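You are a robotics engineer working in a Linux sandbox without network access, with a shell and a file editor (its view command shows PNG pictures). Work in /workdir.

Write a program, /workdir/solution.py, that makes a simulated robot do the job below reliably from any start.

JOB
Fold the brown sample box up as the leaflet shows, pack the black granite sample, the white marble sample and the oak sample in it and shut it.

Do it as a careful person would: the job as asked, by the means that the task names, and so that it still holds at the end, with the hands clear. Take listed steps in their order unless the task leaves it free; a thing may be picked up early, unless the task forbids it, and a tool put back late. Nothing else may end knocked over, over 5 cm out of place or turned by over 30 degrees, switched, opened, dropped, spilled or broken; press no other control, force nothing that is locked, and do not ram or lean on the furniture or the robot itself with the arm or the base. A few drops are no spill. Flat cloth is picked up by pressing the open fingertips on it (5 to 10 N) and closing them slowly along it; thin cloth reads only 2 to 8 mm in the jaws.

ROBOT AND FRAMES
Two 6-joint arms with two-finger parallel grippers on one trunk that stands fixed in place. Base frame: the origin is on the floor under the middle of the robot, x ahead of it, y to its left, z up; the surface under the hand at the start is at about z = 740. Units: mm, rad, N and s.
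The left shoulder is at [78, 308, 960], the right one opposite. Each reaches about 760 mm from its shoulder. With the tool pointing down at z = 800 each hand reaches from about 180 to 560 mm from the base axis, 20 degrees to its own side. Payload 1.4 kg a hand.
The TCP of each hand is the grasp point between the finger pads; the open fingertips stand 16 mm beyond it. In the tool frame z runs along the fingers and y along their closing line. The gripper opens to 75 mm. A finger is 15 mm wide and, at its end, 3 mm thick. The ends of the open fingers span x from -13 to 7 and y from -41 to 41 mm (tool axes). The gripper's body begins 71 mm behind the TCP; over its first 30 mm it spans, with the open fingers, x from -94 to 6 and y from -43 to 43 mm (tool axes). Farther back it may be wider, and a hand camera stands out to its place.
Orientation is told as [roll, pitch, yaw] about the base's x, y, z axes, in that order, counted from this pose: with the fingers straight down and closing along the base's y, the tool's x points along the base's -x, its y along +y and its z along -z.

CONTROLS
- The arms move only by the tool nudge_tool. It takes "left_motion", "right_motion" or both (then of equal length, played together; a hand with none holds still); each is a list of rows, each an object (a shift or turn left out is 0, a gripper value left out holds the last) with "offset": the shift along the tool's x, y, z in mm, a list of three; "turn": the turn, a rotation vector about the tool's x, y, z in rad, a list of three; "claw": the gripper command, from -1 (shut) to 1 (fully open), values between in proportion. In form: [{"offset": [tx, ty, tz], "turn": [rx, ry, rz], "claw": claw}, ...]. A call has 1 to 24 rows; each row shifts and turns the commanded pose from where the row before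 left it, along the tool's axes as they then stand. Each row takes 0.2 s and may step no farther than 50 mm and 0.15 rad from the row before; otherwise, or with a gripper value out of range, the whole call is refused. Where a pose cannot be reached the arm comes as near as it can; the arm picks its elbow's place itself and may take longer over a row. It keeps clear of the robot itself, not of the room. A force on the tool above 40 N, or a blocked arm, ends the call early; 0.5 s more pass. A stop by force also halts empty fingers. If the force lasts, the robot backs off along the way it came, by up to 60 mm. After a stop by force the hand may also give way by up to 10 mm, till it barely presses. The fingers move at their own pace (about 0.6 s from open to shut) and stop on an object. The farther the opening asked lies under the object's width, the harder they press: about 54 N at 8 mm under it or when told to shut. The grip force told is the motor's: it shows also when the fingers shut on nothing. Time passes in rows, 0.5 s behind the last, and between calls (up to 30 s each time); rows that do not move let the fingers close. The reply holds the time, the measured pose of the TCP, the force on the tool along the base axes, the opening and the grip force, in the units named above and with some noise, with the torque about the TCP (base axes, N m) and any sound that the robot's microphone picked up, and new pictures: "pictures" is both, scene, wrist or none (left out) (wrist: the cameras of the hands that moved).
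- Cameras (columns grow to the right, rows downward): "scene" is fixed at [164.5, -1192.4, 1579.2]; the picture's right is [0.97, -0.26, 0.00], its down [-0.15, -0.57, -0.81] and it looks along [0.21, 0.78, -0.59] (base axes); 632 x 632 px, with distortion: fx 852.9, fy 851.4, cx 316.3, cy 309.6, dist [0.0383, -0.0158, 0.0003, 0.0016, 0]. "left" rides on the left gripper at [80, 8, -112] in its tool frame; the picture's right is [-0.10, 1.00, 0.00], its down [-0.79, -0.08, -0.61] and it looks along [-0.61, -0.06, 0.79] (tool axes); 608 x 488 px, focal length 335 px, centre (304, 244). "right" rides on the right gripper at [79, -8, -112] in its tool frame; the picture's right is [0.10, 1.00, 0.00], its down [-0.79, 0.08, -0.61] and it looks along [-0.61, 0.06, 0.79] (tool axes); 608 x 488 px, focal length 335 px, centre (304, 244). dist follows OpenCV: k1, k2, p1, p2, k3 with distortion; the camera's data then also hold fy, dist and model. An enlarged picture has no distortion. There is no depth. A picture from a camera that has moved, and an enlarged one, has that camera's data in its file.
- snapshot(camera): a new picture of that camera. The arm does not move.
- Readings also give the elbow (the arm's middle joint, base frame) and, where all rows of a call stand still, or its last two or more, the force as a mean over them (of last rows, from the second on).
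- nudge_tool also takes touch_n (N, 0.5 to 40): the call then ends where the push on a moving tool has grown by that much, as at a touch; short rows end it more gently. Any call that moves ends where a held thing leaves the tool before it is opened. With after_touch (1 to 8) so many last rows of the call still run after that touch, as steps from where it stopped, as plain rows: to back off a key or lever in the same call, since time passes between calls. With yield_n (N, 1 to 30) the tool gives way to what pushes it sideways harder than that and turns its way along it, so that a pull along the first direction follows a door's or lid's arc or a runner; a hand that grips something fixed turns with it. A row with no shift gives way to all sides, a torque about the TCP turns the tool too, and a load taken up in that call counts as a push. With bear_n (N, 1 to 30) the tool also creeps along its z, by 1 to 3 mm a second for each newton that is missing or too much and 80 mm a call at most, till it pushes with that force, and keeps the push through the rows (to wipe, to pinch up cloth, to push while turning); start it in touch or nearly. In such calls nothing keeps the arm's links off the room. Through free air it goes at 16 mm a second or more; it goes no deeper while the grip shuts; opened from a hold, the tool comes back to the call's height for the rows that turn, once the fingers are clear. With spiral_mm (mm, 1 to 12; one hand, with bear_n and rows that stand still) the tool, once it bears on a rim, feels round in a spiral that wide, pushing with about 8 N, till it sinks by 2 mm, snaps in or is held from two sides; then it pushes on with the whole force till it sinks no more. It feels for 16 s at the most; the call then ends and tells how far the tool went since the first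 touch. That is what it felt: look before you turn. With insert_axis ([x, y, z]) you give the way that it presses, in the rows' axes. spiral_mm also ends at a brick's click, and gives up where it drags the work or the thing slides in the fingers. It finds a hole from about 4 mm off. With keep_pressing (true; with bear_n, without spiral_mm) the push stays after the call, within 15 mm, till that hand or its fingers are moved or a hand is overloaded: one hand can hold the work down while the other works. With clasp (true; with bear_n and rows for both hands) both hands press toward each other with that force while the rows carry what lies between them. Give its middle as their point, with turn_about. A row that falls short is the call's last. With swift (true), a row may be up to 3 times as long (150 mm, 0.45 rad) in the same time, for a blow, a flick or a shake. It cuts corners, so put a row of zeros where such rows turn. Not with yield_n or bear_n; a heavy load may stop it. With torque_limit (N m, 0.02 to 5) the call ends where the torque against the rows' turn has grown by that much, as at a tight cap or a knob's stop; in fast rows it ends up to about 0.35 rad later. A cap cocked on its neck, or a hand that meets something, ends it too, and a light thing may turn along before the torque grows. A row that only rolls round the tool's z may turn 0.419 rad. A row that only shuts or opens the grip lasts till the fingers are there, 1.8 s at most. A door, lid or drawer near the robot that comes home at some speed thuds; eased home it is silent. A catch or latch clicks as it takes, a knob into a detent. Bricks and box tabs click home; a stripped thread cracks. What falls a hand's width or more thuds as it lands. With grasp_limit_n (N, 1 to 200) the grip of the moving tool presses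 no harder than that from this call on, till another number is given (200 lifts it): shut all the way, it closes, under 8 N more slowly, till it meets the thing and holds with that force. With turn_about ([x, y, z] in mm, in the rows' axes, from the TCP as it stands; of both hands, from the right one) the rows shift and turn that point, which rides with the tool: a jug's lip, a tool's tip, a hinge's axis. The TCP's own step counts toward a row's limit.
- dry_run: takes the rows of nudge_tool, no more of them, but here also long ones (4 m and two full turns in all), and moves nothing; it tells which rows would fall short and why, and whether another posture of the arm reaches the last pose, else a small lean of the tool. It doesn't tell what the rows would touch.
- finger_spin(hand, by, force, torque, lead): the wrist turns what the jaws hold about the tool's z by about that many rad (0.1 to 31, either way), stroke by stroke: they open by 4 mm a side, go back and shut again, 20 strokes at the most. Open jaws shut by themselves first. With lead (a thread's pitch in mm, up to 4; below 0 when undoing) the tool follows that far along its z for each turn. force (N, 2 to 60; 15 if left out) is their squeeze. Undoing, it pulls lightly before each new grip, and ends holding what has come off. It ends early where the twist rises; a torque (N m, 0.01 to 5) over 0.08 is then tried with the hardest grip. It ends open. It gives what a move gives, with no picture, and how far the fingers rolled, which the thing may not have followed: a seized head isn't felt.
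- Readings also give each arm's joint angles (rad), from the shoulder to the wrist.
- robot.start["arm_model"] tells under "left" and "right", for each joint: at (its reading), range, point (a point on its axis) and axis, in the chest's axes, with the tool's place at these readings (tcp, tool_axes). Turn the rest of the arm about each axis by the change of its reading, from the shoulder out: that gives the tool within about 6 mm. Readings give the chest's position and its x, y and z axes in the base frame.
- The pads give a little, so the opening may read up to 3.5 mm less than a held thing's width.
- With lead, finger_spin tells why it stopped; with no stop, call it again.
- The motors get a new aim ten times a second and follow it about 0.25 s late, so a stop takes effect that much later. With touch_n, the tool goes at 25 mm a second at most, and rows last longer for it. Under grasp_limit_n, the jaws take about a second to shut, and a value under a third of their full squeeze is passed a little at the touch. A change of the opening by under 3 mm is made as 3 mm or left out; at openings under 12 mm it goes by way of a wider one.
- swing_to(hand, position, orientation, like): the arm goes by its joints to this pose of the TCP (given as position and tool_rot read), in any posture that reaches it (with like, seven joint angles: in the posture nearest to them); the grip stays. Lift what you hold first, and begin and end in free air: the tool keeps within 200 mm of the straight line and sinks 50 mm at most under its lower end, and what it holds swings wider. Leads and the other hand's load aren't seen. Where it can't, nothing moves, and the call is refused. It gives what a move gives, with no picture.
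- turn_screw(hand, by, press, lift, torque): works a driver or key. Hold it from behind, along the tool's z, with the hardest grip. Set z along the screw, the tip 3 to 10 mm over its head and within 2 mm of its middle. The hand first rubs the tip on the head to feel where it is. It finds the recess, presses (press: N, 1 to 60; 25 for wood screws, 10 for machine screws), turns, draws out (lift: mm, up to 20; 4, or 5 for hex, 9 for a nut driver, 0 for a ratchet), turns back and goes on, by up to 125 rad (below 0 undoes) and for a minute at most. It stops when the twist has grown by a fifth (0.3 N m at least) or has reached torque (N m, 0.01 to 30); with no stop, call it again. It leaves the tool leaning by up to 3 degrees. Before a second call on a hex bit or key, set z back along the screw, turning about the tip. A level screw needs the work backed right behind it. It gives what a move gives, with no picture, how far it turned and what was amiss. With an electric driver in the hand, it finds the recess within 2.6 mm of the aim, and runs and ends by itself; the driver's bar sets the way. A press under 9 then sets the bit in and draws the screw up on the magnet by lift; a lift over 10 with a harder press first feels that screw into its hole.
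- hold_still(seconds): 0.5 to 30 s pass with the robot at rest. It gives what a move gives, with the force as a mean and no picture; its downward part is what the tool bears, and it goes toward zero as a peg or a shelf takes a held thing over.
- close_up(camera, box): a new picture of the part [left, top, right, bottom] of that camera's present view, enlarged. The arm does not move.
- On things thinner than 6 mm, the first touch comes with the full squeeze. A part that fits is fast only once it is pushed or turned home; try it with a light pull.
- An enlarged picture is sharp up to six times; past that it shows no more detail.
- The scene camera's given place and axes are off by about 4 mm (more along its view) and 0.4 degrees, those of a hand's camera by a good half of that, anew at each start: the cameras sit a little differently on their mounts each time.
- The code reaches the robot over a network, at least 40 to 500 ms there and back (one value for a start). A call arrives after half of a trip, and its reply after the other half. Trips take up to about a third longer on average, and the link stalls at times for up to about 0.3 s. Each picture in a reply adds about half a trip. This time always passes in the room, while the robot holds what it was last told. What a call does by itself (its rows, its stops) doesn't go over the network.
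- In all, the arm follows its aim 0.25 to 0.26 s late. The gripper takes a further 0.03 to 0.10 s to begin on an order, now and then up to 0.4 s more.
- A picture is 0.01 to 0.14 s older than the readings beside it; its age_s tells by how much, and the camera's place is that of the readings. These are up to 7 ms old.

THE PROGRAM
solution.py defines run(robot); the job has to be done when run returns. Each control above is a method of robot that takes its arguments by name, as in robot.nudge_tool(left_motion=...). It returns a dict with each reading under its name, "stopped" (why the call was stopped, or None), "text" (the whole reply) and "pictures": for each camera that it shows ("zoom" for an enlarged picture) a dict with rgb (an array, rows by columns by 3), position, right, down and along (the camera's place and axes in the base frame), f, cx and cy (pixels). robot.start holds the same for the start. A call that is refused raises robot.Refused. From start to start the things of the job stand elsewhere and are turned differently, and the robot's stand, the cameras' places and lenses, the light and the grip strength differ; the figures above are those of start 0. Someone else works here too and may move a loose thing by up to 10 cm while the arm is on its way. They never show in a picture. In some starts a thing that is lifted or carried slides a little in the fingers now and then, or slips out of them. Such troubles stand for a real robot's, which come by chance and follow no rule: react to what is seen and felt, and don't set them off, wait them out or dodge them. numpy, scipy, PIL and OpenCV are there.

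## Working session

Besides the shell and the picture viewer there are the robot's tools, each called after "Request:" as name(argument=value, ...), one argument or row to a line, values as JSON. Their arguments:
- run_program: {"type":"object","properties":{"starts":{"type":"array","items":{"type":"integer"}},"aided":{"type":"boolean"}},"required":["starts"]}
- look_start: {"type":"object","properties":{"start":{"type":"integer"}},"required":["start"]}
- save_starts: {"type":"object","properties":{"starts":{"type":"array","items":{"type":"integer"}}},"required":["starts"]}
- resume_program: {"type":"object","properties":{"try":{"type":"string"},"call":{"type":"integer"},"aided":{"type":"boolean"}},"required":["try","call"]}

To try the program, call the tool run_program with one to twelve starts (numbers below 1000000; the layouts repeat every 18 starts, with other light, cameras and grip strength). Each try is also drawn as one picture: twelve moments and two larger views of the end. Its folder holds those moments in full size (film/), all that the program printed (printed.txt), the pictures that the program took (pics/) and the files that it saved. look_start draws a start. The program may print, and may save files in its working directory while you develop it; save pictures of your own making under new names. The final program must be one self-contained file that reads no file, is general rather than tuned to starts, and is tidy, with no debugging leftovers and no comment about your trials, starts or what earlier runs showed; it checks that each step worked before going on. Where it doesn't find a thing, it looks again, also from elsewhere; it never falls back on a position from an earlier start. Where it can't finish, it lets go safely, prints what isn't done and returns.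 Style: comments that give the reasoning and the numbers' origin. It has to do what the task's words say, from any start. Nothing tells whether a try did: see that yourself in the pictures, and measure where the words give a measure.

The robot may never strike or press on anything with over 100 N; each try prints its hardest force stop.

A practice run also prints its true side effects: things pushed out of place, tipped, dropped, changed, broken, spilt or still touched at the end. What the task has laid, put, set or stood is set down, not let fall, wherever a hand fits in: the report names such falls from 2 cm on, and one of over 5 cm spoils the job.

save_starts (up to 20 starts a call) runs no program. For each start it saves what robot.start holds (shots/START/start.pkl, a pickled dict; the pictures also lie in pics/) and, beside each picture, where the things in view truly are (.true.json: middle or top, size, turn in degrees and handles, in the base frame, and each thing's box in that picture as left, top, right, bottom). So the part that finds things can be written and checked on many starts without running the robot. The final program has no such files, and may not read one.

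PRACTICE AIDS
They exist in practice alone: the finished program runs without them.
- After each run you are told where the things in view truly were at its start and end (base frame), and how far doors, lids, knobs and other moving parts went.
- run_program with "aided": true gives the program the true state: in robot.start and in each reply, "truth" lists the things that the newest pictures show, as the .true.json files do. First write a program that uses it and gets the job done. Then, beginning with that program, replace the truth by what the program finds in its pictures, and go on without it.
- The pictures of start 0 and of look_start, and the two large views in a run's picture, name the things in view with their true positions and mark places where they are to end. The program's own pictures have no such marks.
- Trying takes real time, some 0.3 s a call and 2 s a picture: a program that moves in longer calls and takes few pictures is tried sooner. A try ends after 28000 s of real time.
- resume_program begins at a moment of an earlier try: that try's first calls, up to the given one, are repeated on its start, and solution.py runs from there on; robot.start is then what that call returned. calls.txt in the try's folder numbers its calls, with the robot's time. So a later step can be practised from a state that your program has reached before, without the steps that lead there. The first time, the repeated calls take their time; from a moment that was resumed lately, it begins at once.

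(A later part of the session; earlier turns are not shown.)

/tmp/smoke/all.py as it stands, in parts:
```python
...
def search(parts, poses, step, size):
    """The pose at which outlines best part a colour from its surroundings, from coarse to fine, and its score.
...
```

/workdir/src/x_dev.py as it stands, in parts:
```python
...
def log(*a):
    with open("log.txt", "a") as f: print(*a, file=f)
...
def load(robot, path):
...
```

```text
start 170: the program ran to its end; ended at 1669 s after 919 calls; force stops 0; side effects: none; picture: runs/086_start170/film.png
truly, at the start (base frame, mm): brown sample box middle [303.0, -208.0, 741.0], turned 146.0 degrees; black granite sample middle [267.0, 84.0, 762.0], turned -86.0 degrees; brown sample box inside top [302.0, -209.0, 743.0], turned 146.0 degrees; white marble sample middle [352.0, 86.0, 762.0], turned -93.0 degrees; oak sample middle [437.0, 88.0, 762.0], turned -87.0 degrees; brown sample box left side middle [399.0, -272.0, 741.0], turned to 0.0 degrees (shut 90.0, open 0.0); brown sample box left back ear middle [340.0, -359.0, 741.0], turned to 0.0 degrees (shut 90.0, open 0.0); brown sample box left front ear middle [459.0, -183.0, 741.0], turned to -0.0 degrees (shut 90.0, open 0.0); sample board middle [352.0, 86.0, 746.0], turned -89.0 degrees; box leaflet middle [593.0, -263.0, 873.0], turned -107.0 degrees; brown sample box back wall middle [245.0, -295.0, 741.0], turned to -0.0 degrees (shut 90.0, open 0.0); brown sample box right front ear middle [268.0, -55.0, 741.0], turned to -0.0 degrees (shut 90.0, open 0.0); brown sample box front wall middle [362.0, -120.0, 741.0], turned to -0.0 degrees (shut 90.0, open 0.0); brown sample box wall top middle [377.0, -98.0, 741.0], turned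 to -0.0 degrees (shut 90.0, open 0.0); brown sample box left lid wing middle [275.0, -439.0, 741.0], turned to 0.0 degrees (shut 90.0, open 0.0); brown sample box inner wall middle [392.0, -76.0, 741.0], turned to 0.0 degrees (shut 90.0, open 0.0)
truly, at the end (base frame, mm): brown sample box middle [323.0, -68.0, 741.0], turned -178.0 degrees; green plug middle [460.0, 429.0, 758.0], turned 178.0 degrees; brown sample box back wall middle [325.0, -150.0, 765.0], turned to 87.3 degrees (shut 90.0, open 0.0); blue plug middle [503.0, 462.0, 758.0], turned 170.0 degrees; brown sample box lid middle [323.0, -75.0, 788.0], turned to 93.3 degrees (shut 90.0, open 0.0); brown sample box right lid wing middle [235.0, -75.0, 770.0], turned to 87.8 degrees (shut 90.0, open 0.0); sample board middle [352.0, 86.0, 746.0], turned -89.0 degrees; brown sample box right side middle [231.0, -71.0, 765.0], turned to 89.4 degrees (shut 90.0, open 0.0); box leaflet middle [593.0, -263.0, 873.0], turned -107.0 degrees; brown sample box left side middle [414.0, -64.0, 765.0], turned to 89.5 degrees (shut 90.0, open 0.0); brown sample box wall top middle [320.0, 11.0, 789.0], turned to 90.4 degrees (shut 90.0, open 0.0); brown sample box front wall middle [320.0, 14.0, 765.0], turned to 89.4 degrees (shut 90.0, open 0.0); brown sample box right front ear middle [257.0, 9.0, 765.0], turned to 89.6 degrees (shut 90.0, open 0.0); brown sample box inner wall middle [320.0, 7.0, 765.0], turned to 88.8 degrees (shut 90.0, open 0.0); brown sample box lid flap middle [320.0, 3.0, 768.0], turned to 86.3 degrees (shut 90.0, open 0.0); green lead middle [651.0, 412.0, 755.0]
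truly, parts that move: brown sample box left side turns from 90 (shut) to 0 (open) degrees: 0 at the start, 0 to 140.9 on the way, 89.5 at the end; brown sample box left back ear turns from 90 (shut) to 0 (open) degrees: 0 at the start, -13.4 to 159.1 on the way, 89.4 at the end; brown sample box left front ear turns from 90 (shut) to 0 (open) degrees: -0 at the start, -13.4 to 157.8 on the way, 89.6 at the end; brown sample box back wall turns from 90 (shut) to 0 (open) degrees: -0 at the start, -1.2 to 90.6 on the way, 87.3 at the end; brown sample box right front ear turns from 90 (shut) to 0 (open) degrees: -0 at the start, -1.4 to 162.6 on the way, 89.6 at the end; brown sample box front wall turns from 90 (shut) to 0 (open) degrees: -0 at the start, -0.1 to 91.1 on the way, 89.4 at the end; brown sample box wall top turns from 90 (shut) to 0 (open) degrees: -0 at the start, -0 to 91.4 on the way, 90.4 at the end; brown sample box left lid wing turns from 90 (shut) to 0 (open) degrees: 0 at the start, 0 to 147.3 on the way, 87.7 at the end
near side: the move was cut short
front wall: the move was cut short
near wing: the move was cut short
DONE

start 172: the program ran to its end; ended at 1713 s after 728 calls; force stops 0; side effects: none; picture: runs/086_start172/film.png
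truly, at the start (base frame, mm): brown sample box middle [383.0, -154.0, 741.0], turned 176.0 degrees; black granite sample middle [446.0, 183.0, 762.0], turned 121.0 degrees; brown sample box inside top [383.0, -156.0, 743.0], turned 176.0 degrees; white marble sample middle [371.0, 142.0, 762.0], turned 114.0 degrees; oak sample middle [296.0, 102.0, 762.0], turned 120.0 degrees; sample board middle [371.0, 142.0, 746.0], turned 118.0 degrees; brown sample box right side middle [268.0, -146.0, 741.0], turned to 0.0 degrees (shut 90.0, open 0.0); brown sample box right front ear middle [276.0, -39.0, 741.0], turned to -0.0 degrees (shut 90.0, open 0.0); brown sample box front wall middle [391.0, -49.0, 741.0], turned to -0.0 degrees (shut 90.0, open 0.0); brown sample box wall top middle [393.0, -22.0, 741.0], turned to -0.0 degrees (shut 90.0, open 0.0); brown sample box inner wall middle [395.0, 4.0, 741.0], turned to 0.0 degrees (shut 90.0, open 0.0); brown sample box right back ear middle [261.0, -250.0, 741.0], turned to 0.0 degrees (shut 90.0, open 0.0); brown sample box back wall middle [376.0, -259.0, 741.0], turned to -0.0 degrees (shut 90.0, open 0.0); brown sample box left side middle [498.0, -163.0, 741.0], turned to 0.0 degrees (shut 90.0, open 0.0); brown sample box left front ear middle [506.0, -55.0, 741.0], turned to -0.0 degrees (shut 90.0, open 0.0); brown sample box left back ear middle [490.0, -267.0, 741.0], turned to 0.0 degrees (shut 90.0, open 0.0)
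truly, at the end (base frame, mm): brown sample box right back ear middle [307.0, -136.0, 765.0], turned to 89.4 degrees (shut 90.0, open 0.0); brown sample box back wall middle [372.0, -136.0, 765.0], turned to 87.3 degrees (shut 90.0, open 0.0); sample board middle [371.0, 142.0, 746.0], turned 118.0 degrees; green plug middle [489.0, 559.0, 758.0], turned -176.0 degrees; brown sample box right lid wing middle [280.0, -64.0, 769.0], turned to 88.3 degrees (shut 90.0, open 0.0); brown sample box lid middle [367.0, -60.0, 787.0], turned to 93.4 degrees (shut 90.0, open 0.0); brown sample box right side middle [275.0, -60.0, 765.0], turned to 89.3 degrees (shut 90.0, open 0.0); blue plug middle [528.0, 597.0, 758.0], turned 176.0 degrees; brown sample box left side middle [458.0, -47.0, 765.0], turned to 89.3 degrees (shut 90.0, open 0.0); brown sample box wall top middle [361.0, 25.0, 789.0], turned to 87.7 degrees (shut 90.0, open 0.0); brown sample box front wall middle [361.0, 29.0, 765.0], turned to 89.4 degrees (shut 90.0, open 0.0); brown sample box inner wall middle [361.0, 21.0, 766.0], turned to 91.4 degrees (shut 90.0, open 0.0); brown sample box lid flap middle [362.0, 17.0, 767.0], turned to 86.2 degrees (shut 90.0, open 0.0)
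truly, parts that move: brown sample box right side turns from 90 (shut) to 0 (open) degrees: 0 at the start, 0 to 137.1 on the way, 89.3 at the end; brown sample box right front ear turns from 90 (shut) to 0 (open) degrees: -0 at the start, -5.5 to 156.8 on the way, 89.6 at the end; brown sample box front wall turns from 90 (shut) to 0 (open) degrees: -0 at the start, -0.1 to 90.9 on the way, 89.4 at the end; brown sample box wall top turns from 90 (shut) to 0 (open) degrees: -0 at the start, -0 to 88 on the way, 87.7 at the end; brown sample box inner wall turns from 90 (shut) to 0 (open) degrees: 0 at the start, -0.1 to 123.6 on the way, 91.4 at the end; brown sample box right back ear turns from 90 (shut) to 0 (open) degrees: 0 at the start, -5.4 to 159 on the way, 89.4 at the end; brown sample box back wall turns from 90 (shut) to 0 (open) degrees: -0 at the start, -1 to 90.5 on the way, 87.3 at the end; brown sample box left side turns from 90 (shut) to 0 (open) degrees: 0 at the start, 0 to 135.8 on the way, 89.3 at the end
DONE

start 164: the program ran to its end; ended at 1233 s after 669 calls; force stops 0; side effects: none; picture: runs/086_start164/film.png
truly, at the start (base frame, mm): brown sample box middle [307.0, -81.0, 741.0], turned -176.0 degrees; black granite sample middle [512.0, 237.0, 762.0], turned 99.0 degrees; brown sample box inside top [307.0, -83.0, 743.0], turned -176.0 degrees; white marble sample middle [428.0, 228.0, 762.0], turned 92.0 degrees; oak sample middle [343.0, 220.0, 762.0], turned 98.0 degrees; sample board middle [428.0, 228.0, 746.0], turned 96.0 degrees; brown sample box inner wall middle [297.0, 77.0, 741.0], turned to 0.0 degrees (shut 90.0, open 0.0); brown sample box right side middle [192.0, -89.0, 741.0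], turned to 0.0 degrees (shut 90.0, open 0.0); brown sample box front wall middle [300.0, 24.0, 741.0], turned to -0.0 degrees (shut 90.0, open 0.0); brown sample box right front ear middle [185.0, 19.0, 741.0], turned to -0.0 degrees (shut 90.0, open 0.0); brown sample box wall top middle [298.0, 51.0, 741.0], turned to -0.0 degrees (shut 90.0, open 0.0); brown sample box back wall middle [313.0, -186.0, 741.0], turned to -0.0 degrees (shut 90.0, open 0.0); brown sample box right back ear middle [198.0, -193.0, 741.0], turned to 0.0 degrees (shut 90.0, open 0.0); brown sample box left front ear middle [415.0, 33.0, 741.0], turned to -0.0 degrees (shut 90.0, open 0.0); brown sample box left side middle [422.0, -74.0, 741.0], turned to 0.0 degrees (shut 90.0, open 0.0); brown sample box left back ear middle [428.0, -179.0, 741.0], turned to 0.0 degrees (shut 90.0, open 0.0)
truly, at the end (base frame, mm): sample board middle [428.0, 228.0, 746.0], turned 95.0 degrees; brown sample box wall top middle [333.0, 76.0, 789.0], turned to 87.5 degrees (shut 90.0, open 0.0); brown sample box front wall middle [333.0, 79.0, 765.0], turned to 89.4 degrees (shut 90.0, open 0.0); brown sample box inner wall middle [333.0, 72.0, 766.0], turned to 91.6 degrees (shut 90.0, open 0.0); brown sample box lid flap middle [334.0, 68.0, 769.0], turned to 86.6 degrees (shut 90.0, open 0.0); brown sample box back wall middle [337.0, -85.0, 765.0], turned to 87.3 degrees (shut 90.0, open 0.0); brown sample box lid middle [335.0, -9.0, 788.0], turned to 92.9 degrees (shut 90.0, open 0.0); brown sample box right lid wing middle [247.0, -8.0, 770.0], turned to 87.8 degrees (shut 90.0, open 0.0); brown sample box right side middle [243.0, -4.0, 765.0], turned to 89.2 degrees (shut 90.0, open 0.0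); brown sample box left side middle [427.0, -1.0, 765.0], turned to 89.2 degrees (shut 90.0, open 0.0)
truly, parts that move: brown sample box inner wall turns from 90 (shut) to 0 (open) degrees: 0 at the start, 0 to 122.1 on the way, 91.6 at the end; brown sample box right side turns from 90 (shut) to 0 (open) degrees: 0 at the start, 0 to 138.7 on the way, 89.2 at the end; brown sample box front wall turns from 90 (shut) to 0 (open) degrees: -0 at the start, -0.1 to 90.8 on the way, 89.4 at the end; brown sample box right front ear turns from 90 (shut) to 0 (open) degrees: -0 at the start, -8.7 to 161.6 on the way, 89.6 at the end; brown sample box wall top turns from 90 (shut) to 0 (open) degrees: -0 at the start, -0 to 88.1 on the way, 87.5 at the end; brown sample box back wall turns from 90 (shut) to 0 (open) degrees: -0 at the start, -0.9 to 90.5 on the way, 87.3 at the end; brown sample box right back ear turns from 90 (shut) to 0 (open) degrees: 0 at the start, -8.7 to 158.2 on the way, 89.4 at the end; brown sample box left front ear turns from 90 (shut) to 0 (open) degrees: -0 at the start, -9.2 to 158.9 on the way, 89.6 at the end
DONE

start 165: the program ran to its end; ended at 1186 s after 642 calls; force stops 0; side effects: none; picture: runs/086_start165/film.png
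truly, at the start (base frame, mm): brown sample box middle [347.0, 3.0, 741.0], turned 169.0 degrees; black granite sample middle [553.0, 326.0, 762.0], turned 106.0 degrees; brown sample box inside top [347.0, 2.0, 743.0], turned 169.0 degrees; white marble sample middle [470.0, 307.0, 762.0], turned 99.0 degrees; oak sample middle [387.0, 287.0, 762.0], turned 105.0 degrees; brown sample box right side middle [234.0, 25.0, 741.0], turned to 0.0 degrees (shut 90.0, open 0.0); brown sample box right back ear middle [215.0, -78.0, 741.0], turned to 0.0 degrees (shut 90.0, open 0.0); brown sample box back wall middle [327.0, -100.0, 741.0], turned to -0.0 degrees (shut 90.0, open 0.0); brown sample box right front ear middle [255.0, 130.0, 741.0], turned to -0.0 degrees (shut 90.0, open 0.0); brown sample box right lid wing middle [205.0, -181.0, 741.0], turned to 0.0 degrees (shut 90.0, open 0.0); brown sample box front wall middle [367.0, 107.0, 741.0], turned to -0.0 degrees (shut 90.0, open 0.0); brown sample box lid middle [309.0, -198.0, 741.0], turned to 0.0 degrees (shut 90.0, open 0.0); brown sample box wall top middle [372.0, 133.0, 741.0], turned to -0.0 degrees (shut 90.0, open 0.0); brown sample box left side middle [460.0, -19.0, 741.0], turned to 0.0 degrees (shut 90.0, open 0.0); brown sample box left back ear middle [440.0, -121.0, 741.0], turned to 0.0 degrees (shut 90.0, open 0.0); brown sample box inner wall middle [377.0, 159.0, 741.0], turned to 0.0 degrees (shut 90.0, open 0.0)
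truly, at the end (base frame, mm): brown sample box inside top [326.0, 43.0, 743.0], turned -180.0 degrees; sample board middle [470.0, 307.0, 746.0], turned 103.0 degrees; brown sample box wall top middle [326.0, 123.0, 789.0], turned to 88.6 degrees (shut 90.0, open 0.0); brown sample box front wall middle [326.0, 126.0, 765.0], turned to 89.4 degrees (shut 90.0, open 0.0); brown sample box inner wall middle [326.0, 119.0, 766.0], turned to 90.5 degrees (shut 90.0, open 0.0); brown sample box lid flap middle [326.0, 115.0, 765.0], turned to 85.4 degrees (shut 90.0, open 0.0); brown sample box right side middle [234.0, 44.0, 765.0], turned to 89.5 degrees (shut 90.0, open 0.0); brown sample box lid middle [326.0, 37.0, 786.0], turned to 94.2 degrees (shut 90.0, open 0.0); brown sample box right lid wing middle [239.0, 40.0, 768.0], turned to 89.6 degrees (shut 90.0, open 0.0); brown sample box right back ear middle [261.0, -34.0, 765.0], turned to 89.4 degrees (shut 90.0, open 0.0); brown sample box back wall middle [326.0, -38.0, 765.0], turned to 87.4 degrees (shut 90.0, open 0.0); brown sample box left side middle [418.0, 45.0, 765.0], turned to 89.5 degrees (shut 90.0, open 0.0); brown sample box left lid wing middle [413.0, 40.0, 768.0], turned to 88.7 degrees (shut 90.0, open 0.0); downlight board middle [612.0, 610.0, 773.0], turned -174.0 degrees
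truly, parts that move: brown sample box right side turns from 90 (shut) to 0 (open) degrees: 0 at the start, 0 to 139.3 on the way, 89.5 at the end; brown sample box right back ear turns from 90 (shut) to 0 (open) degrees: 0 at the start, -9.4 to 162 on the way, 89.4 at the end; brown sample box back wall turns from 90 (shut) to 0 (open) degrees: -0 at the start, -2.4 to 90.5 on the way, 87.4 at the end; brown sample box right front ear turns from 90 (shut) to 0 (open) degrees: -0 at the start, -9.4 to 158.1 on the way, 89.6 at the end; brown sample box right lid wing turns from 90 (shut) to 0 (open) degrees: 0 at the start, 0 to 150.8 on the way, 89.6 at the end; brown sample box front wall turns from 90 (shut) to 0 (open) degrees: -0 at the start, -0.1 to 90.8 on the way, 89.4 at the end; brown sample box lid turns from 90 (shut) to 0 (open) degrees: 0 at the start, -0.3 to 94.2 on the way, 94.2 at the end; brown sample box wall top turns from 90 (shut) to 0 (open) degrees: -0 at the start, -0.1 to 89.1 on the way, 88.6 at the end
DONE

start 187: the program ran to its end; ended at 1342 s after 719 calls; force stops 0; side effects: none; picture: runs/086_start187/film.png
truly, at the start (base frame, mm): brown sample box middle [280.0, -180.0, 741.0], turned 137.0 degrees; black granite sample middle [450.0, 18.0, 762.0], turned 61.0 degrees; brown sample box inside top [279.0, -181.0, 743.0], turned 137.0 degrees; white marble sample middle [378.0, 63.0, 762.0], turned 54.0 degrees; oak sample middle [305.0, 108.0, 762.0], turned 60.0 degrees; brown sample box left side middle [365.0, -258.0, 741.0], turned to -0.0 degrees (shut 90.0, open 0.0); brown sample box left back ear middle [294.0, -335.0, 741.0], turned to 0.0 degrees (shut 90.0, open 0.0); brown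 sample box back wall middle [209.0, -258.0, 741.0], turned to -0.0 degrees (shut 90.0, open 0.0); brown sample box left front ear middle [438.0, -179.0, 741.0], turned to -0.0 degrees (shut 90.0, open 0.0); brown sample box front wall middle [352.0, -103.0, 741.0], turned to -0.0 degrees (shut 90.0, open 0.0); brown sample box right front ear middle [268.0, -23.0, 741.0], turned to -0.0 degrees (shut 90.0, open 0.0); brown sample box wall top middle [370.0, -83.0, 741.0], turned to -0.0 degrees (shut 90.0, open 0.0); sample board middle [378.0, 63.0, 746.0], turned 58.0 degrees; brown sample box right side middle [195.0, -102.0, 741.0], turned to 0.0 degrees (shut 90.0, open 0.0); brown sample box inner wall middle [388.0, -63.0, 741.0], turned to -0.0 degrees (shut 90.0, open 0.0); brown sample box left lid wing middle [217.0, -405.0, 741.0], turned to 0.0 degrees (shut 90.0, open 0.0)
truly, at the end (base frame, mm): brown sample box back wall middle [308.0, -184.0, 765.0], turned to 87.3 degrees (shut 90.0, open 0.0); brown sample box right back ear middle [243.0, -180.0, 765.0], turned to 89.4 degrees (shut 90.0, open 0.0); brown sample box lid middle [308.0, -108.0, 788.0], turned to 92.9 degrees (shut 90.0, open 0.0); brown sample box right lid wing middle [220.0, -105.0, 770.0], turned to 87.6 degrees (shut 90.0, open 0.0); brown sample box right side middle [216.0, -101.0, 765.0], turned to 89.2 degrees (shut 90.0, open 0.0); brown sample box left side middle [400.0, -100.0, 765.0], turned to 89.2 degrees (shut 90.0, open 0.0); sample board middle [378.0, 64.0, 746.0], turned 59.0 degrees; brown sample box lid flap middle [307.0, -31.0, 769.0], turned to 86.6 degrees (shut 90.0, open 0.0); brown sample box wall top middle [307.0, -22.0, 789.0], turned to 86.6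 degrees (shut 90.0, open 0.0); brown sample box inner wall middle [307.0, -26.0, 766.0], turned to 92.5 degrees (shut 90.0, open 0.0); brown sample box front wall middle [307.0, -19.0, 765.0], turned to 89.4 degrees (shut 90.0, open 0.0); green lead middle [676.0, 387.0, 755.0]; box leaflet middle [667.0, -183.0, 873.0], turned -111.0 degrees; downlight board middle [692.0, 350.0, 773.0], turned 174.0 degrees
truly, parts that move: brown sample box left side turns from 90 (shut) to 0 (open) degrees: -0 at the start, -0 to 140.1 on the way, 89.2 at the end; brown sample box left back ear turns from 90 (shut) to 0 (open) degrees: 0 at the start, -8.5 to 161.9 on the way, 89.4 at the end; brown sample box back wall turns from 90 (shut) to 0 (open) degrees: -0 at the start, -0.8 to 90.5 on the way, 87.3 at the end; brown sample box left front ear turns from 90 (shut) to 0 (open) degrees: -0 at the start, -8.2 to 152.2 on the way, 89.6 at the end; brown sample box front wall turns from 90 (shut) to 0 (open) degrees: -0 at the start, -0.1 to 91.4 on the way, 89.4 at the end; brown sample box right front ear turns from 90 (shut) to 0 (open) degrees: -0 at the start, -9.4 to 166.3 on the way, 89.6 at the end; brown sample box wall top turns from 90 (shut) to 0 (open) degrees: -0 at the start, -0 to 88.8 on the way, 86.6 at the end; brown sample box right side turns from 90 (shut) to 0 (open) degrees: 0 at the start, 0 to 139 on the way, 89.2 at the end
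DONE

start 188: the program ran to its end; ended at 1313 s after 699 calls; force stops 0; side effects: none; picture: runs/086_start188/film.png
truly, at the start (base frame, mm): brown sample box middle [303.0, -208.0, 741.0], turned 146.0 degrees; black granite sample middle [267.0, 84.0, 762.0], turned -86.0 degrees; brown sample box inside top [302.0, -209.0, 743.0], turned 146.0 degrees; white marble sample middle [352.0, 86.0, 762.0], turned -93.0 degrees; oak sample middle [437.0, 88.0, 762.0], turned -87.0 degrees; sample board middle [352.0, 86.0, 746.0], turned -89.0 degrees; brown sample box left side middle [399.0, -272.0, 741.0], turned to 0.0 degrees (shut 90.0, open 0.0); brown sample box left front ear middle [459.0, -183.0, 741.0], turned to -0.0 degrees (shut 90.0, open 0.0); brown sample box left back ear middle [340.0, -359.0, 741.0], turned to 0.0 degrees (shut 90.0, open 0.0); brown sample box front wall middle [362.0, -120.0, 741.0], turned to -0.0 degrees (shut 90.0, open 0.0); brown sample box back wall middle [245.0, -295.0, 741.0], turned to -0.0 degrees (shut 90.0, open 0.0); brown sample box wall top middle [377.0, -98.0, 741.0], turned to -0.0 degrees (shut 90.0, open 0.0); brown sample box right front ear middle [268.0, -55.0, 741.0], turned to -0.0 degrees (shut 90.0, open 0.0); box leaflet middle [593.0, -263.0, 873.0], turned -107.0 degrees; brown sample box inner wall middle [392.0, -76.0, 741.0], turned to 0.0 degrees (shut 90.0, open 0.0); brown sample box right side middle [208.0, -144.0, 741.0], turned to 0.0 degrees (shut 90.0, open 0.0)
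truly, at the end (base frame, mm): green plug middle [460.0, 429.0, 758.0], turned 178.0 degrees; brown sample box back wall middle [325.0, -161.0, 765.0], turned to 87.3 degrees (shut 90.0, open 0.0); blue plug middle [503.0, 462.0, 758.0], turned 170.0 degrees; brown sample box lid middle [323.0, -86.0, 788.0], turned to 93.0 degrees (shut 90.0, open 0.0); brown sample box right side middle [231.0, -80.0, 765.0], turned to 89.3 degrees (shut 90.0, open 0.0); sample board middle [353.0, 86.0, 746.0], turned -89.0 degrees; box leaflet middle [593.0, -263.0, 873.0], turned -107.0 degrees; brown sample box left side middle [415.0, -77.0, 765.0], turned to 89.3 degrees (shut 90.0, open 0.0); brown sample box wall top middle [322.0, 0.0, 789.0], turned to 89.4 degrees (shut 90.0, open 0.0); brown sample box front wall middle [322.0, 3.0, 765.0], turned to 89.4 degrees (shut 90.0, open 0.0); brown sample box lid flap middle [322.0, -9.0, 768.0], turned to 86.6 degrees (shut 90.0, open 0.0); brown sample box inner wall middle [322.0, -4.0, 765.0], turned to 89.7 degrees (shut 90.0, open 0.0); green lead middle [651.0, 412.0, 755.0]; downlight board middle [668.0, 376.0, 773.0], turned 175.0 degrees
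truly, parts that move: brown sample box left side turns from 90 (shut) to 0 (open) degrees: 0 at the start, 0 to 140.9 on the way, 89.3 at the end; brown sample box left front ear turns from 90 (shut) to 0 (open) degrees: -0 at the start, -13.4 to 158.7 on the way, 89.6 at the end; brown sample box left back ear turns from 90 (shut) to 0 (open) degrees: 0 at the start, -13.4 to 158.1 on the way, 89.4 at the end; brown sample box front wall turns from 90 (shut) to 0 (open) degrees: -0 at the start, -0.1 to 91.2 on the way, 89.4 at the end; brown sample box back wall turns from 90 (shut) to 0 (open) degrees: -0 at the start, -0.6 to 90.5 on the way, 87.3 at the end; brown sample box wall top turns from 90 (shut) to 0 (open) degrees: -0 at the start, -0 to 90.3 on the way, 89.4 at the end; brown sample box right front ear turns from 90 (shut) to 0 (open) degrees: -0 at the start, -7.6 to 161.4 on the way, 89.6 at the end; brown sample box inner wall turns from 90 (shut) to 0 (open) degrees: 0 at the start, -0.5 to 113.9 on the way, 89.7 at the end
front wall: the move was cut short
DONE

start 190: the program ran to its end; ended at 1418 s after 737 calls; force stops 0; side effects: none; picture: runs/086_start190/film.png
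truly, at the start (base frame, mm): brown sample box middle [383.0, -154.0, 741.0], turned 176.0 degrees; black granite sample middle [446.0, 183.0, 762.0], turned 121.0 degrees; brown sample box inside top [383.0, -156.0, 743.0], turned 176.0 degrees; white marble sample middle [371.0, 142.0, 762.0], turned 114.0 degrees; oak sample middle [296.0, 102.0, 762.0], turned 120.0 degrees; sample board middle [371.0, 142.0, 746.0], turned 118.0 degrees; brown sample box right side middle [268.0, -146.0, 741.0], turned to 0.0 degrees (shut 90.0, open 0.0); brown sample box right front ear middle [276.0, -39.0, 741.0], turned to -0.0 degrees (shut 90.0, open 0.0); brown sample box front wall middle [391.0, -49.0, 741.0], turned to -0.0 degrees (shut 90.0, open 0.0); brown sample box inner wall middle [395.0, 4.0, 741.0], turned to 0.0 degrees (shut 90.0, open 0.0); brown sample box wall top middle [393.0, -22.0, 741.0], turned to -0.0 degrees (shut 90.0, open 0.0); brown sample box right back ear middle [261.0, -250.0, 741.0], turned to 0.0 degrees (shut 90.0, open 0.0); brown sample box back wall middle [376.0, -259.0, 741.0], turned to -0.0 degrees (shut 90.0, open 0.0); brown sample box left side middle [498.0, -162.0, 741.0], turned to 0.0 degrees (shut 90.0, open 0.0); brown sample box left front ear middle [506.0, -55.0, 741.0], turned to -0.0 degrees (shut 90.0, open 0.0); brown sample box left back ear middle [490.0, -267.0, 741.0], turned to 0.0 degrees (shut 90.0, open 0.0)
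truly, at the end (base frame, mm): brown sample box inside top [356.0, -38.0, 743.0], turned -176.0 degrees; brown sample box back wall middle [362.0, -119.0, 765.0], turned to 87.3 degrees (shut 90.0, open 0.0); sample board middle [369.0, 145.0, 746.0], turned 117.0 degrees; green plug middle [489.0, 559.0, 758.0], turned -176.0 degrees; brown sample box right lid wing middle [269.0, -47.0, 769.0], turned to 88.2 degrees (shut 90.0, open 0.0); brown sample box lid middle [356.0, -44.0, 787.0], turned to 93.5 degrees (shut 90.0, open 0.0); brown sample box right side middle [264.0, -43.0, 765.0], turned to 89.3 degrees (shut 90.0, open 0.0); blue plug middle [528.0, 597.0, 758.0], turned 176.0 degrees; brown sample box wall top middle [350.0, 42.0, 789.0], turned to 87.9 degrees (shut 90.0, open 0.0); brown sample box front wall middle [349.0, 45.0, 765.0], turned to 89.4 degrees (shut 90.0, open 0.0); brown sample box inner wall middle [350.0, 38.0, 766.0], turned to 91.3 degrees (shut 90.0, open 0.0); brown sample box lid flap middle [350.0, 34.0, 767.0], turned to 86.1 degrees (shut 90.0, open 0.0); brown sample box left side middle [447.0, -30.0, 765.0], turned to 89.3 degrees (shut 90.0, open 0.0)
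truly, parts that move: brown sample box right side turns from 90 (shut) to 0 (open) degrees: 0 at the start, 0 to 137.5 on the way, 89.3 at the end; brown sample box right front ear turns from 90 (shut) to 0 (open) degrees: -0 at the start, -6.3 to 157 on the way, 89.6 at the end; brown sample box front wall turns from 90 (shut) to 0 (open) degrees: -0 at the start, -0.1 to 90.9 on the way, 89.4 at the end; brown sample box inner wall turns from 90 (shut) to 0 (open) degrees: 0 at the start, -0.9 to 120.1 on the way, 91.3 at the end; brown sample box wall top turns from 90 (shut) to 0 (open) degrees: -0 at the start, -0 to 88.9 on the way, 87.9 at the end; brown sample box right back ear turns from 90 (shut) to 0 (open) degrees: 0 at the start, -6.3 to 161.1 on the way, 89.4 at the end; brown sample box back wall turns from 90 (shut) to 0 (open) degrees: -0 at the start, -1 to 90.5 on the way, 87.3 at the end; brown sample box left side turns from 90 (shut) to 0 (open) degrees: 0 at the start, 0 to 136.7 on the way, 89.3 at the end
front wall: the inner wall doesn't turn down
DONE

start 166: the program ran to its end; ended at 1279 s after 691 calls; force stops 0; side effects: none; picture: runs/086_start166/film.png
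truly, at the start (base frame, mm): brown sample box middle [430.0, -36.0, 741.0], turned 163.0 degrees; black granite sample middle [463.0, 298.0, 762.0], turned -109.0 degrees; brown sample box inside top [429.0, -37.0, 743.0], turned 163.0 degrees; white marble sample middle [541.0, 266.0, 762.0], turned -116.0 degrees; oak sample middle [620.0, 235.0, 762.0], turned -110.0 degrees; brown sample box right side middle [320.0, -2.0, 741.0], turned to 0.0 degrees (shut 90.0, open 0.0); brown sample box right back ear middle [289.0, -103.0, 741.0], turned to 0.0 degrees (shut 90.0, open 0.0); brown sample box right front ear middle [351.0, 100.0, 741.0], turned to -0.0 degrees (shut 90.0, open 0.0); brown sample box back wall middle [399.0, -137.0, 741.0], turned to -0.0 degrees (shut 90.0, open 0.0); brown sample box right lid wing middle [269.0, -205.0, 741.0], turned to 0.0 degrees (shut 90.0, open 0.0); brown sample box front wall middle [460.0, 65.0, 741.0], turned to -0.0 degrees (shut 90.0, open 0.0); brown sample box wall top middle [468.0, 91.0, 741.0], turned to -0.0 degrees (shut 90.0, open 0.0); brown sample box lid middle [370.0, -232.0, 741.0], turned to 0.0 degrees (shut 90.0, open 0.0); brown sample box inner wall middle [476.0, 116.0, 741.0], turned to 0.0 degrees (shut 90.0, open 0.0); sample board middle [541.0, 266.0, 746.0], turned -112.0 degrees; brown sample box left side middle [540.0, -69.0, 741.0], turned to 0.0 degrees (shut 90.0, open 0.0)
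truly, at the end (base frame, mm): brown sample box middle [323.0, 33.0, 741.0], turned -180.0 degrees; brown sample box inside top [323.0, 31.0, 743.0], turned -180.0 degrees; brown sample box wall top middle [322.0, 112.0, 789.0], turned to 89.8 degrees (shut 90.0, open 0.0); brown sample box front wall middle [322.0, 115.0, 765.0], turned to 89.4 degrees (shut 90.0, open 0.0); brown sample box inner wall middle [322.0, 108.0, 765.0], turned to 89.3 degrees (shut 90.0, open 0.0); green plug middle [456.0, 578.0, 758.0], turned -172.0 degrees; brown sample box lid flap middle [322.0, 103.0, 763.0], turned to 84.8 degrees (shut 90.0, open 0.0); sample board middle [541.0, 266.0, 746.0], turned -112.0 degrees; blue plug middle [492.0, 619.0, 758.0], turned 180.0 degrees; brown sample box back wall middle [323.0, -49.0, 765.0], turned to 87.4 degrees (shut 90.0, open 0.0); brown sample box right side middle [231.0, 33.0, 765.0], turned to 89.6 degrees (shut 90.0, open 0.0); brown sample box lid middle [323.0, 26.0, 785.0], turned to 94.8 degrees (shut 90.0, open 0.0); brown sample box right lid wing middle [235.0, 28.0, 767.0], turned to 89.4 degrees (shut 90.0, open 0.0); brown sample box left side middle [414.0, 34.0, 765.0], turned to 89.6 degrees (shut 90.0, open 0.0)
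truly, parts that move: brown sample box right side turns from 90 (shut) to 0 (open) degrees: 0 at the start, 0 to 139 on the way, 89.6 at the end; brown sample box right back ear turns from 90 (shut) to 0 (open) degrees: 0 at the start, -9.4 to 163.7 on the way, 89.5 at the end; brown sample box right front ear turns from 90 (shut) to 0 (open) degrees: -0 at the start, -9.4 to 163.2 on the way, 89.6 at the end; brown sample box back wall turns from 90 (shut) to 0 (open) degrees: -0 at the start, -2 to 90.5 on the way, 87.4 at the end; brown sample box right lid wing turns from 90 (shut) to 0 (open) degrees: 0 at the start, 0 to 150.9 on the way, 89.4 at the end; brown sample box front wall turns from 90 (shut) to 0 (open) degrees: -0 at the start, -0.1 to 90.7 on the way, 89.4 at the end; brown sample box wall top turns from 90 (shut) to 0 (open) degrees: -0 at the start, -0 to 90.2 on the way, 89.8 at the end; brown sample box lid turns from 90 (shut) to 0 (open) degrees: 0 at the start, -0.4 to 94.8 on the way, 94.8 at the end
far wing: the move was cut short
DONE

start 171: the program ran to its end; ended at 1277 s after 694 calls; force stops 0; side effects: none; picture: runs/086_start171/film.png
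truly, at the start (base frame, mm): brown sample box middle [299.0, -128.0, 741.0], turned 169.0 degrees; black granite sample middle [312.0, 155.0, 762.0], turned -100.0 degrees; brown sample box inside top [298.0, -130.0, 743.0], turned 169.0 degrees; white marble sample middle [395.0, 136.0, 762.0], turned -107.0 degrees; oak sample middle [478.0, 117.0, 762.0], turned -101.0 degrees; brown sample box back wall middle [279.0, -231.0, 741.0], turned to -0.0 degrees (shut 90.0, open 0.0); brown sample box left side middle [412.0, -149.0, 741.0], turned to 0.0 degrees (shut 90.0, open 0.0); brown sample box front wall middle [318.0, -24.0, 741.0], turned to -0.0 degrees (shut 90.0, open 0.0); brown sample box right side middle [185.0, -107.0, 741.0], turned to 0.0 degrees (shut 90.0, open 0.0); brown sample box left back ear middle [392.0, -252.0, 741.0], turned to 0.0 degrees (shut 90.0, open 0.0); brown sample box wall top middle [323.0, 2.0, 741.0], turned to -0.0 degrees (shut 90.0, open 0.0); brown sample box right back ear middle [166.0, -210.0, 741.0], turned to 0.0 degrees (shut 90.0, open 0.0); brown sample box left front ear middle [431.0, -44.0, 741.0], turned to -0.0 degrees (shut 90.0, open 0.0); brown sample box inner wall middle [328.0, 28.0, 741.0], turned to 0.0 degrees (shut 90.0, open 0.0); brown sample box right front ear middle [205.0, -1.0, 741.0], turned to -0.0 degrees (shut 90.0, open 0.0); brown sample box lid middle [261.0, -330.0, 741.0], turned to 0.0 degrees (shut 90.0, open 0.0)
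truly, at the end (base frame, mm): brown sample box right back ear middle [270.0, -103.0, 765.0], turned to 89.5 degrees (shut 90.0, open 0.0); brown sample box back wall middle [336.0, -104.0, 765.0], turned to 87.4 degrees (shut 90.0, open 0.0); sample board middle [395.0, 135.0, 746.0], turned -103.0 degrees; brown sample box wall top middle [328.0, 57.0, 789.0], turned to 87.6 degrees (shut 90.0, open 0.0); brown sample box front wall middle [327.0, 60.0, 765.0], turned to 89.4 degrees (shut 90.0, open 0.0); brown sample box inner wall middle [328.0, 53.0, 766.0], turned to 91.5 degrees (shut 90.0, open 0.0); brown sample box lid flap middle [328.0, 49.0, 764.0], turned to 85.2 degrees (shut 90.0, open 0.0); box leaflet middle [621.0, -235.0, 873.0], turned -109.0 degrees; brown sample box lid middle [332.0, -28.0, 786.0], turned to 94.5 degrees (shut 90.0, open 0.0); brown sample box right lid wing middle [244.0, -31.0, 768.0], turned to 88.6 degrees (shut 90.0, open 0.0); brown sample box right side middle [240.0, -26.0, 765.0], turned to 89.5 degrees (shut 90.0, open 0.0); brown sample box left lid wing middle [419.0, -21.0, 768.0], turned to 87.9 degrees (shut 90.0, open 0.0); brown sample box left side middle [423.0, -17.0, 765.0], turned to 89.5 degrees (shut 90.0, open 0.0); downlight board middle [671.0, 394.0, 773.0], turned 175.0 degrees
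truly, parts that move: brown sample box back wall turns from 90 (shut) to 0 (open) degrees: -0 at the start, -1 to 90.5 on the way, 87.4 at the end; brown sample box left side turns from 90 (shut) to 0 (open) degrees: 0 at the start, 0 to 142.4 on the way, 89.5 at the end; brown sample box front wall turns from 90 (shut) to 0 (open) degrees: -0 at the start, -0.1 to 90.9 on the way, 89.4 at the end; brown sample box right side turns from 90 (shut) to 0 (open) degrees: 0 at the start, 0 to 137.6 on the way, 89.5 at the end; brown sample box left back ear turns from 90 (shut) to 0 (open) degrees: 0 at the start, -13.5 to 150.4 on the way, 89.4 at the end; brown sample box wall top turns from 90 (shut) to 0 (open) degrees: -0 at the start, -0 to 87.9 on the way, 87.6 at the end; brown sample box right back ear turns from 90 (shut) to 0 (open) degrees: 0 at the start, -4.6 to 164.7 on the way, 89.5 at the end; brown sample box left front ear turns from 90 (shut) to 0 (open) degrees: -0 at the start, -13.2 to 151.7 on the way, 89.6 at the end
near wing: the near wing isn't in the jaws
near wing: the near wing isn't in the jaws
near wing: the near wing isn't in the jaws
DONE
```

```bash
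cd /workdir; rm -rf src_v20a; cp -r src src_v20; for s in 171 162; do echo == $s; awk '/^STEP far wing/{p=1} /^STEP black/{p=0} p&&/twist|FAILED|site|stance|look/' runs/086_start$s/log.txt | awk '/stance/{l=$0;next} /twist /{printf "%s", l} {print}' | sed 's/  */ /g; s/cpu.*//' | cut -c1-140 | head -36; done;  for s in 169 170 166 188; do echo == $s; grep -B1 "cut short" runs/086_start$s/log.txt | grep -v '^--' | sed 's/  */ /g; s/out of reach, approached as far as the arm can//' | cut -c1-200 | head -8; done
```

```text
== 171
 stance right 17 twist far wing right (1, -8) [49.7 0. ] [37.7 94. ]
 look 446 rrl [0.89, 0.86, 0.95] [344.1 -34.4 0.2] back37 lid5 flap26 fw52 | err [ 1.5 -0.3 0.4] flap7 fbe-3 
 stance right 21 twist far wing right (-1, 55) [37.5 85.9] [ 37.5 152. ]
 look 467 rr [0.99, 0.9] [346.6 -36.8 0.8] back39 lid1 flap17 fw90 | err [ 2. -1.7 0. ] fbe-3 
 stance right 43 twist near wing right (-1, 45) [63.4 34. ] [ 39.4 110. ]
 FAILED Failed("the near wing isn't in the jaws") ['do_step', 'twist']
 look 486 lrr [0.97, 0.97, 0.94] [345.9 -36.2 0.8] back38 lid3 flap17 nw0 | err [ 1.3 -1.2 -1. ] fbe-3 
 stance right 48 twist near wing right (-1, 45) [62.1 34. ] [ 38.1 110. ]
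 FAILED Failed("the near wing isn't in the jaws") ['do_step', 'twist']
 look 505 lrr [0.96, 0.98, 0.97] [345.7 -36.3 0.9] back38 lid3 flap18 nw0 | err [ 1.2 -1.2 -1. ] fbe-3 
 stance right 44 twist near wing right (-1, 45) [62.2 34. ] [ 38.2 110. ]
 FAILED Failed("the near wing isn't in the jaws") ['do_step', 'twist']
 look 524 lrr [0.96, 0.99, 0.97] [345.4 -35.2 1.1] back39 lid3 flap18 nw0 | err [ 0.9 -1.1 -0.8] fbe-3 
 site [345.4 -35.2 1.1] [285.4 -65.2 31.1] [0, 0] [92, 0, 0]
 look 538 rr [0.79, 0.89] [283.7 -65.3 30.4] | err [ 0.2 2.8 -0.5] fbe-3 
 stance right 13 twist near wing right (-1, 45) [39. 17.1] [ 39. 110.]
 look 560 rr [0.94, 0.97] [282.2 -68.5 30. ] back38 lid5 flap18 nw60 | err [-1.3 -1.4 -0.8] fbe-3 
 site [282.2 -68.5 30. ] [322.2 -28.5 2.5] [485, 0] [0, 0, 0]
 look 574 rr [0.81, 0.94] [323.8 -27.1 2.8] | err [ 3.2 2. -0. ] fbe-3 
 stance right 0 twist near wing right (1, 20) [37.9 76.6] [ 37.9 152. ]
 look 597 rl [0.88, 0.98] [320. -32.6 2.3] back39 lid2 flap13 nw88 | err [-1.6 -3.5 -0.6] fbe-3 
 stance right 8 twist flap right (-1, 90) [39.1 13.2] [39.1 88. ]
 look 617 rl [0.98, 0.96] [320.9 -29.7 2.3] back37 lid2 flap53 | err [ 0.3 -0.6 -0.5] flap4 
== 162
 site [ 369. -125.3 9.5] [379. -75.3 -10.5] [24, 0] [0, 43, 11]
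 look 640 rrrr [0.83, 0.81, 0.89, 0.99] [378.1 -79.1 -10. ] | err [ 3.3 2. -0.1] 
 stance right 12 twist far wing right (1, 0) [39.3 0. ] [ 55.3 110. ]
 look 666 rl [0.97, 0.8] [376.8 -81.5 -9.5] back39 lid6 flap19 fw61 | err [ 1. -0.4 0.4] 
 stance right 23 twist far wing right (-1, 55) [38.6 94.9] [ 38.6 152. ]
 look 687 rr [0.96, 0.99] [376.7 -83.8 -8.4] back37 lid6 flap20 fw85 | err [-0.1 -2.6 0.5] 
 site [376.7 -83.8 -8.4] [386.7 -73.8 -10.9] [12, 0] [46, 13, 13]
 look 699 ll [0.74, 0.94] [382.6 -82. -11.7] | err [ 1.8 -0.9 0.3] 
 stance right 51 twist near wing right (1, 20) [62.1 34. ] [ 38.1 152. ]
 FAILED Failed('no free way for the right arm') ['do_step', 'twist', 'reach', 'move_to', 'travel']
 look 719 lrl [0.75, 0.79, 0.89] [382.2 -81.6 -11.8] | err [ 1.4 -0.5 0.1] 
 stance right 54 twist near wing right (1, 20) [62.1 34. ] [ 38.1 152. ]
 FAILED Failed('no free way for the right arm') ['do_step', 'twist', 'reach', 'move_to', 'travel']
 look 740 lrl [0.79, 0.8, 0.85] [381.7 -82.3 -11.6] | err [ 0.9 -1.2 0.3] 
 site [381.7 -82.3 -11.6] [401.7 -82.3 -16.6] [0, 0] [70, 21, 21]
 look 755 rr [0.9, 0.97] [394.8 -81.9 -16.7] | err [ 1. 3.2 -0.8] lid3 
 stance right 46 twist near wing right (1, 10) [62.1 34. ] [ 38.1 125. ]
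 look 781 rl [0.93, 0.96] [393.8 -81.6 -16.2] back37 lid7 flap26 nw73 | err [-1. 3.6 -0.3] back-3 flap6 
 stance right 0 twist near wing right (1, 20) [37.1 72.6] [ 37.1 152. ]
 look 801 rl [0.92, 0.97] [394.2 -87.5 -16.2] back41 lid2 flap13 nw88 | err [-0.6 -2.4 -0.3] flap7 
 site [394.2 -87.5 -16.2] [364.2 -77.5 -1.2] [70, 18] [14, 14, 14]
 look 816 ll [0.86, 0.89] [362.3 -82.6 -2.4] | err [-0.5 -1.5 0.5] back3 flap7 
 site [362.3 -82.6 -2.4] [362.3 -72.6 0.1] [26, 11] [11, 11, 11]
 look 828 ll [0.87, 0.94] [357.6 -82.2 -2.4] | err [-0.2 -2.1 -0.5] back4 flap7 
 stance right 12 twist flap right (-1, 90) [42.4 29.7] [42.4 88. ]
 look 848 rr [0.99, 0.96] [358.2 -82.5 -2.8] back38 lid6 flap48 | err [ 1.4 -1.4 0.1] 
== 169
 537 t1180 r(-108,-194,118.0) e(-30,-4,-6) w2.6 g21 F-0 nw34 ! right hand : row 5 (row 5: the arm would meet the robot's body; 
 FAILED Failed('the move was cut short') ['do_step', 'twist', 'play']
== 170
 177 t308 r(-109,15,0.7) e(-0,1,1) w74.6 g0 F21 ! right hand : row 3 (row 3: the arm would meet the robot's body; 
 FAILED Failed('the move was cut short') ['do_step', 'stroke', 'play']
 434 t767 l(61,66,21.2) e(1,-4,4) w27.9 g0 F24 top71 inner79 box(-0,-3,-1)^0 ! left hand : row 1 (row 1: the arm would meet the robot's body; s
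 FAILED Failed('the move was cut short') ['do_step', 'roll_front', 'click_home', 'press', 'play']
 730 t1316 r(-106,-196,117.8) e(-28,-7,-7) w2.6 g23 F-0 nw29 ! right hand : row 4 (row 4: the arm would meet the robot's body; 
 FAILED Failed('the move was cut short') ['do_step', 'twist', 'play']
== 166
 484 t871 r(88,-193,129.6) e(-11,32,-28) w39.6 g0 F0 fw50 box(-6,1,-2)^0 ! right hand : row 1 (row 1: the arm can't take that pose from thi
 FAILED Failed('the move was cut short') ['do_step', 'twist', 'play']
== 188
 344 t633 l(64,65,27.4) e(4,-5,10) w27.6 g4 F16 ! left hand : row 1 (row 1: the arm would meet the robot's body; s
 FAILED Failed('the move was cut short') ['do_step', 'roll_front', 'click_home', 'press', 'play']
```

```bash
cd /workdir && cat > dev/board.py <<'E'
import glob,pickle,sys,numpy as np,re
for run in sorted(glob.glob('/workdir/runs/'+sys.argv[1])):
    last={}
    steps=[(int(re.search(r'call (\d+)',l)[1]),l[5:].split(' call')[0]) for l in open(run+'/log.txt') if l.startswith('STEP')]
    for f in sorted(glob.glob(run+'/v0*.pkl')):
        d=pickle.load(open(f,'rb'))
        for nm in ('sample board','box leaflet'):
            t=d['things'].get(nm)
            if not t: continue
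            p=np.array([*t['centre'][:2],t['yaw']]); n=int(f.split('/v')[-1][:4])
            if nm in last and np.abs(p-last[nm]).max()>1.5: print(run[-3:],nm,n,[s for s in steps if s[0]<n][-1:],last[nm],p,d['pose'] if d['pose'] is None else d['pose'].round())
            last[nm]=p
E
python3 dev/board.py '08[056]_*'; cat src/g_room.py | sed -n 1,75p
```

```text
108 sample board 225 [(205, 'near back ear')] [484. 100. -72.] [482. 102. -73.] [ 385. -177.  -19.]
114 sample board 438 [(402, 'front wall')] [414. 124. 139.] [420. 116. 143.] [ 384. -181.   19.]
114 sample board 816 [(779, 'lid')] [420. 117. 142.] [420. 119. 142.] [ 353. -103.   -1.]
116 box leaflet 585 [(579, 'near wing')] [ 593. -263. -107.] [ 600. -263. -106.] [ 313. -149.    6.]
117 sample board 327 [(313, 'top')] [ 395.  136. -103.] [ 396.  140. -102.] [ 367. -113.  -10.]
144 sample board 385 [(342, 'front wall')] [483. 102. -73.] [485. 100. -72.] [ 371. -194.   12.]
144 sample board 728 [(692, 'lid')] [485. 100. -72.] [486. 103. -73.] [364. -65.  -3.]
162 sample board 383 [(340, 'front wall')] [484. 100. -72.] [487.  97. -70.] [ 370. -189.   13.]
162 sample board 437 [(396, 'front wall')] [487.  97. -70.] [491.  97. -69.] [ 374. -190.   13.]
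162 sample board 476 [(437, 'front wall')] [491.  97. -69.] [494.  97. -68.] [ 375. -193.   12.]
162 sample board 920 [(895, 'lid')] [493.  97. -68.] [494.  99. -68.] [357. -78.  -3.]
168 sample board 325 [(322, 'top')] [415. 123. 139.] [404. 129. 134.] [ 364. -213.  -12.]
190 sample board 363 [(357, 'front wall')] [371. 142. 118.] [370. 144. 117.] [ 359. -185.   12.]


# ---------------------------------------------------------------- the table and what stands on it
# A map of the table's plane, wider than the arms reach.
CELL, CORNER, CELLS = 10.0, A([-200.0, -900.0]), (110, 160)
GRID = np.stack([*np.meshgrid(*(CORNER[i] + CELL * np.arange(CELLS[i]) for i in (0, 1)), indexing="ij"), np.full(CELLS, TABLE)], -1)


def depth_map(inside):
    """How far each cell of the table's plane lies inside a region (below 0: outside)."""
    a, b = (cv2.distanceTransform(m.astype(np.uint8), cv2.DIST_L2, 5) for m in (inside, ~inside))
    return CELL * (a - b - 0.5 * np.sign(a - b))


def look_up(field, P):
    return map_coordinates(field, np.moveaxis((P[..., :2] - CORNER) / CELL, -1, 0), order=1, mode="nearest")


def rectangle(half_x, half_y, step):
    """Points round a rectangle about the origin, and their outward normals."""
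    P, N = [], []
    for axis, (along, across) in enumerate(((half_x, half_y), (half_y, half_x))):
        for side in (1, -1):
            normal = side * np.eye(3)[1 - axis]
            for t in np.linspace(-0.8, 0.8, round(2 * along / step)):
                P.append(t * along * np.eye(3)[axis] + across * normal)
                N.append(normal)
    return A(P), A(N)


def colour_field(view, kind):
    """+1 where a picture has the colour of a kind of thing, -1 where it hasn't, 0 where it can't tell."""
    light = view.light / np.percentile(view.light[view.open > 0], 70)
    if kind == "oak":
        # Oak is warmer than the card and than the pale board under the samples; so is card in deep shade.
        return np.clip((view.warmth - 0.73) / 0.08, -1, light > 0.5) * view.open
    grey, dark = (np.abs(view.warmth) < 0.25) & ~view.table, light < 0.6
    return np.where(grey, 2.0 * dark - 1 if kind == "black" else ~dark, -1) * view.open


def find_leaflet(views):
    """Blocks for the leaflet: a white board, 420 mm wide, that leans back from its foot to a height of 265 mm."""
    P, N = rectangle(80, 210, 10)
    lean = Ry(-64)
    P, N = (P[N[:, 0] < 1] + 80 * EX) @ lean.T + TABLE * EZ, N[N[:, 0] < 1] @ lean.T
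    pose, score = search([(view, colour_field(view, "white"), P, N) for view in views],
                         pose_grid(range(300, 900, 30), range(-600, 601, 30), range(-60, 61, 10)), 28, 200)
    foot, R = A([*pose[:2], TABLE]), Rz(pose[2])
    return [block(foot + R @ lean @ [150, 0, -50], [150, 210, 50], R @ lean)] if score > len(P) else []


SAMPLES = ("black", "white", "oak")
SAMPLE_HALF, SAMPLE_THICK, BOARD = (30, 25), 20, 12  # tiles of 60 x 50 x 20 mm on a board 12 mm thick


def level_sample(fields, places, foot):
    """The pose of a level sample that best fits pairs of a view and its colour field, near one of the places (x, y; 14 mm apart)."""
    P, N = rectangle(*SAMPLE_HALF, 6)
    edges = np.vstack([P + foot * EZ, P + (foot + SAMPLE_THICK) * EZ])
    return search([(*pair, edges, np.vstack([N, N])) for pair in fields],
                  np.vstack([np.c_[places, np.full(len(places), turn)] for turn in range(0, 180, 30)]), 11, 45)[0]


def find_sample(views, kind, places, foot=TABLE + BOARD):
    """Pose of a level sample near one of the places, or None."""
    P, N = rectangle(*SAMPLE_HALF, 6)
    low, top = P + foot * EZ, P + (foot + SAMPLE_THICK) * EZ
    fields = [(view, colour_field(view, kind)) for view in views]
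    pose = level_sample(fields, places, foot)
    # It counts as found if a ring just inside its edge has its colour and a ring outside has not.
    rings = placed(pose[None], A([top - 6 * N, (low + top) / 2 + 16 * N]))[0]
    in_sight = sum(view.at(view.open, rings).mean(1) for view in views)
    inside, outside = sum(view.at(field, rings).mean(1) for view, field in fields) / (in_sight + 1e-6)
    return pose if in_sight[0] > 0.6 and inside > 0.4 and outside < -0.3 else None
```

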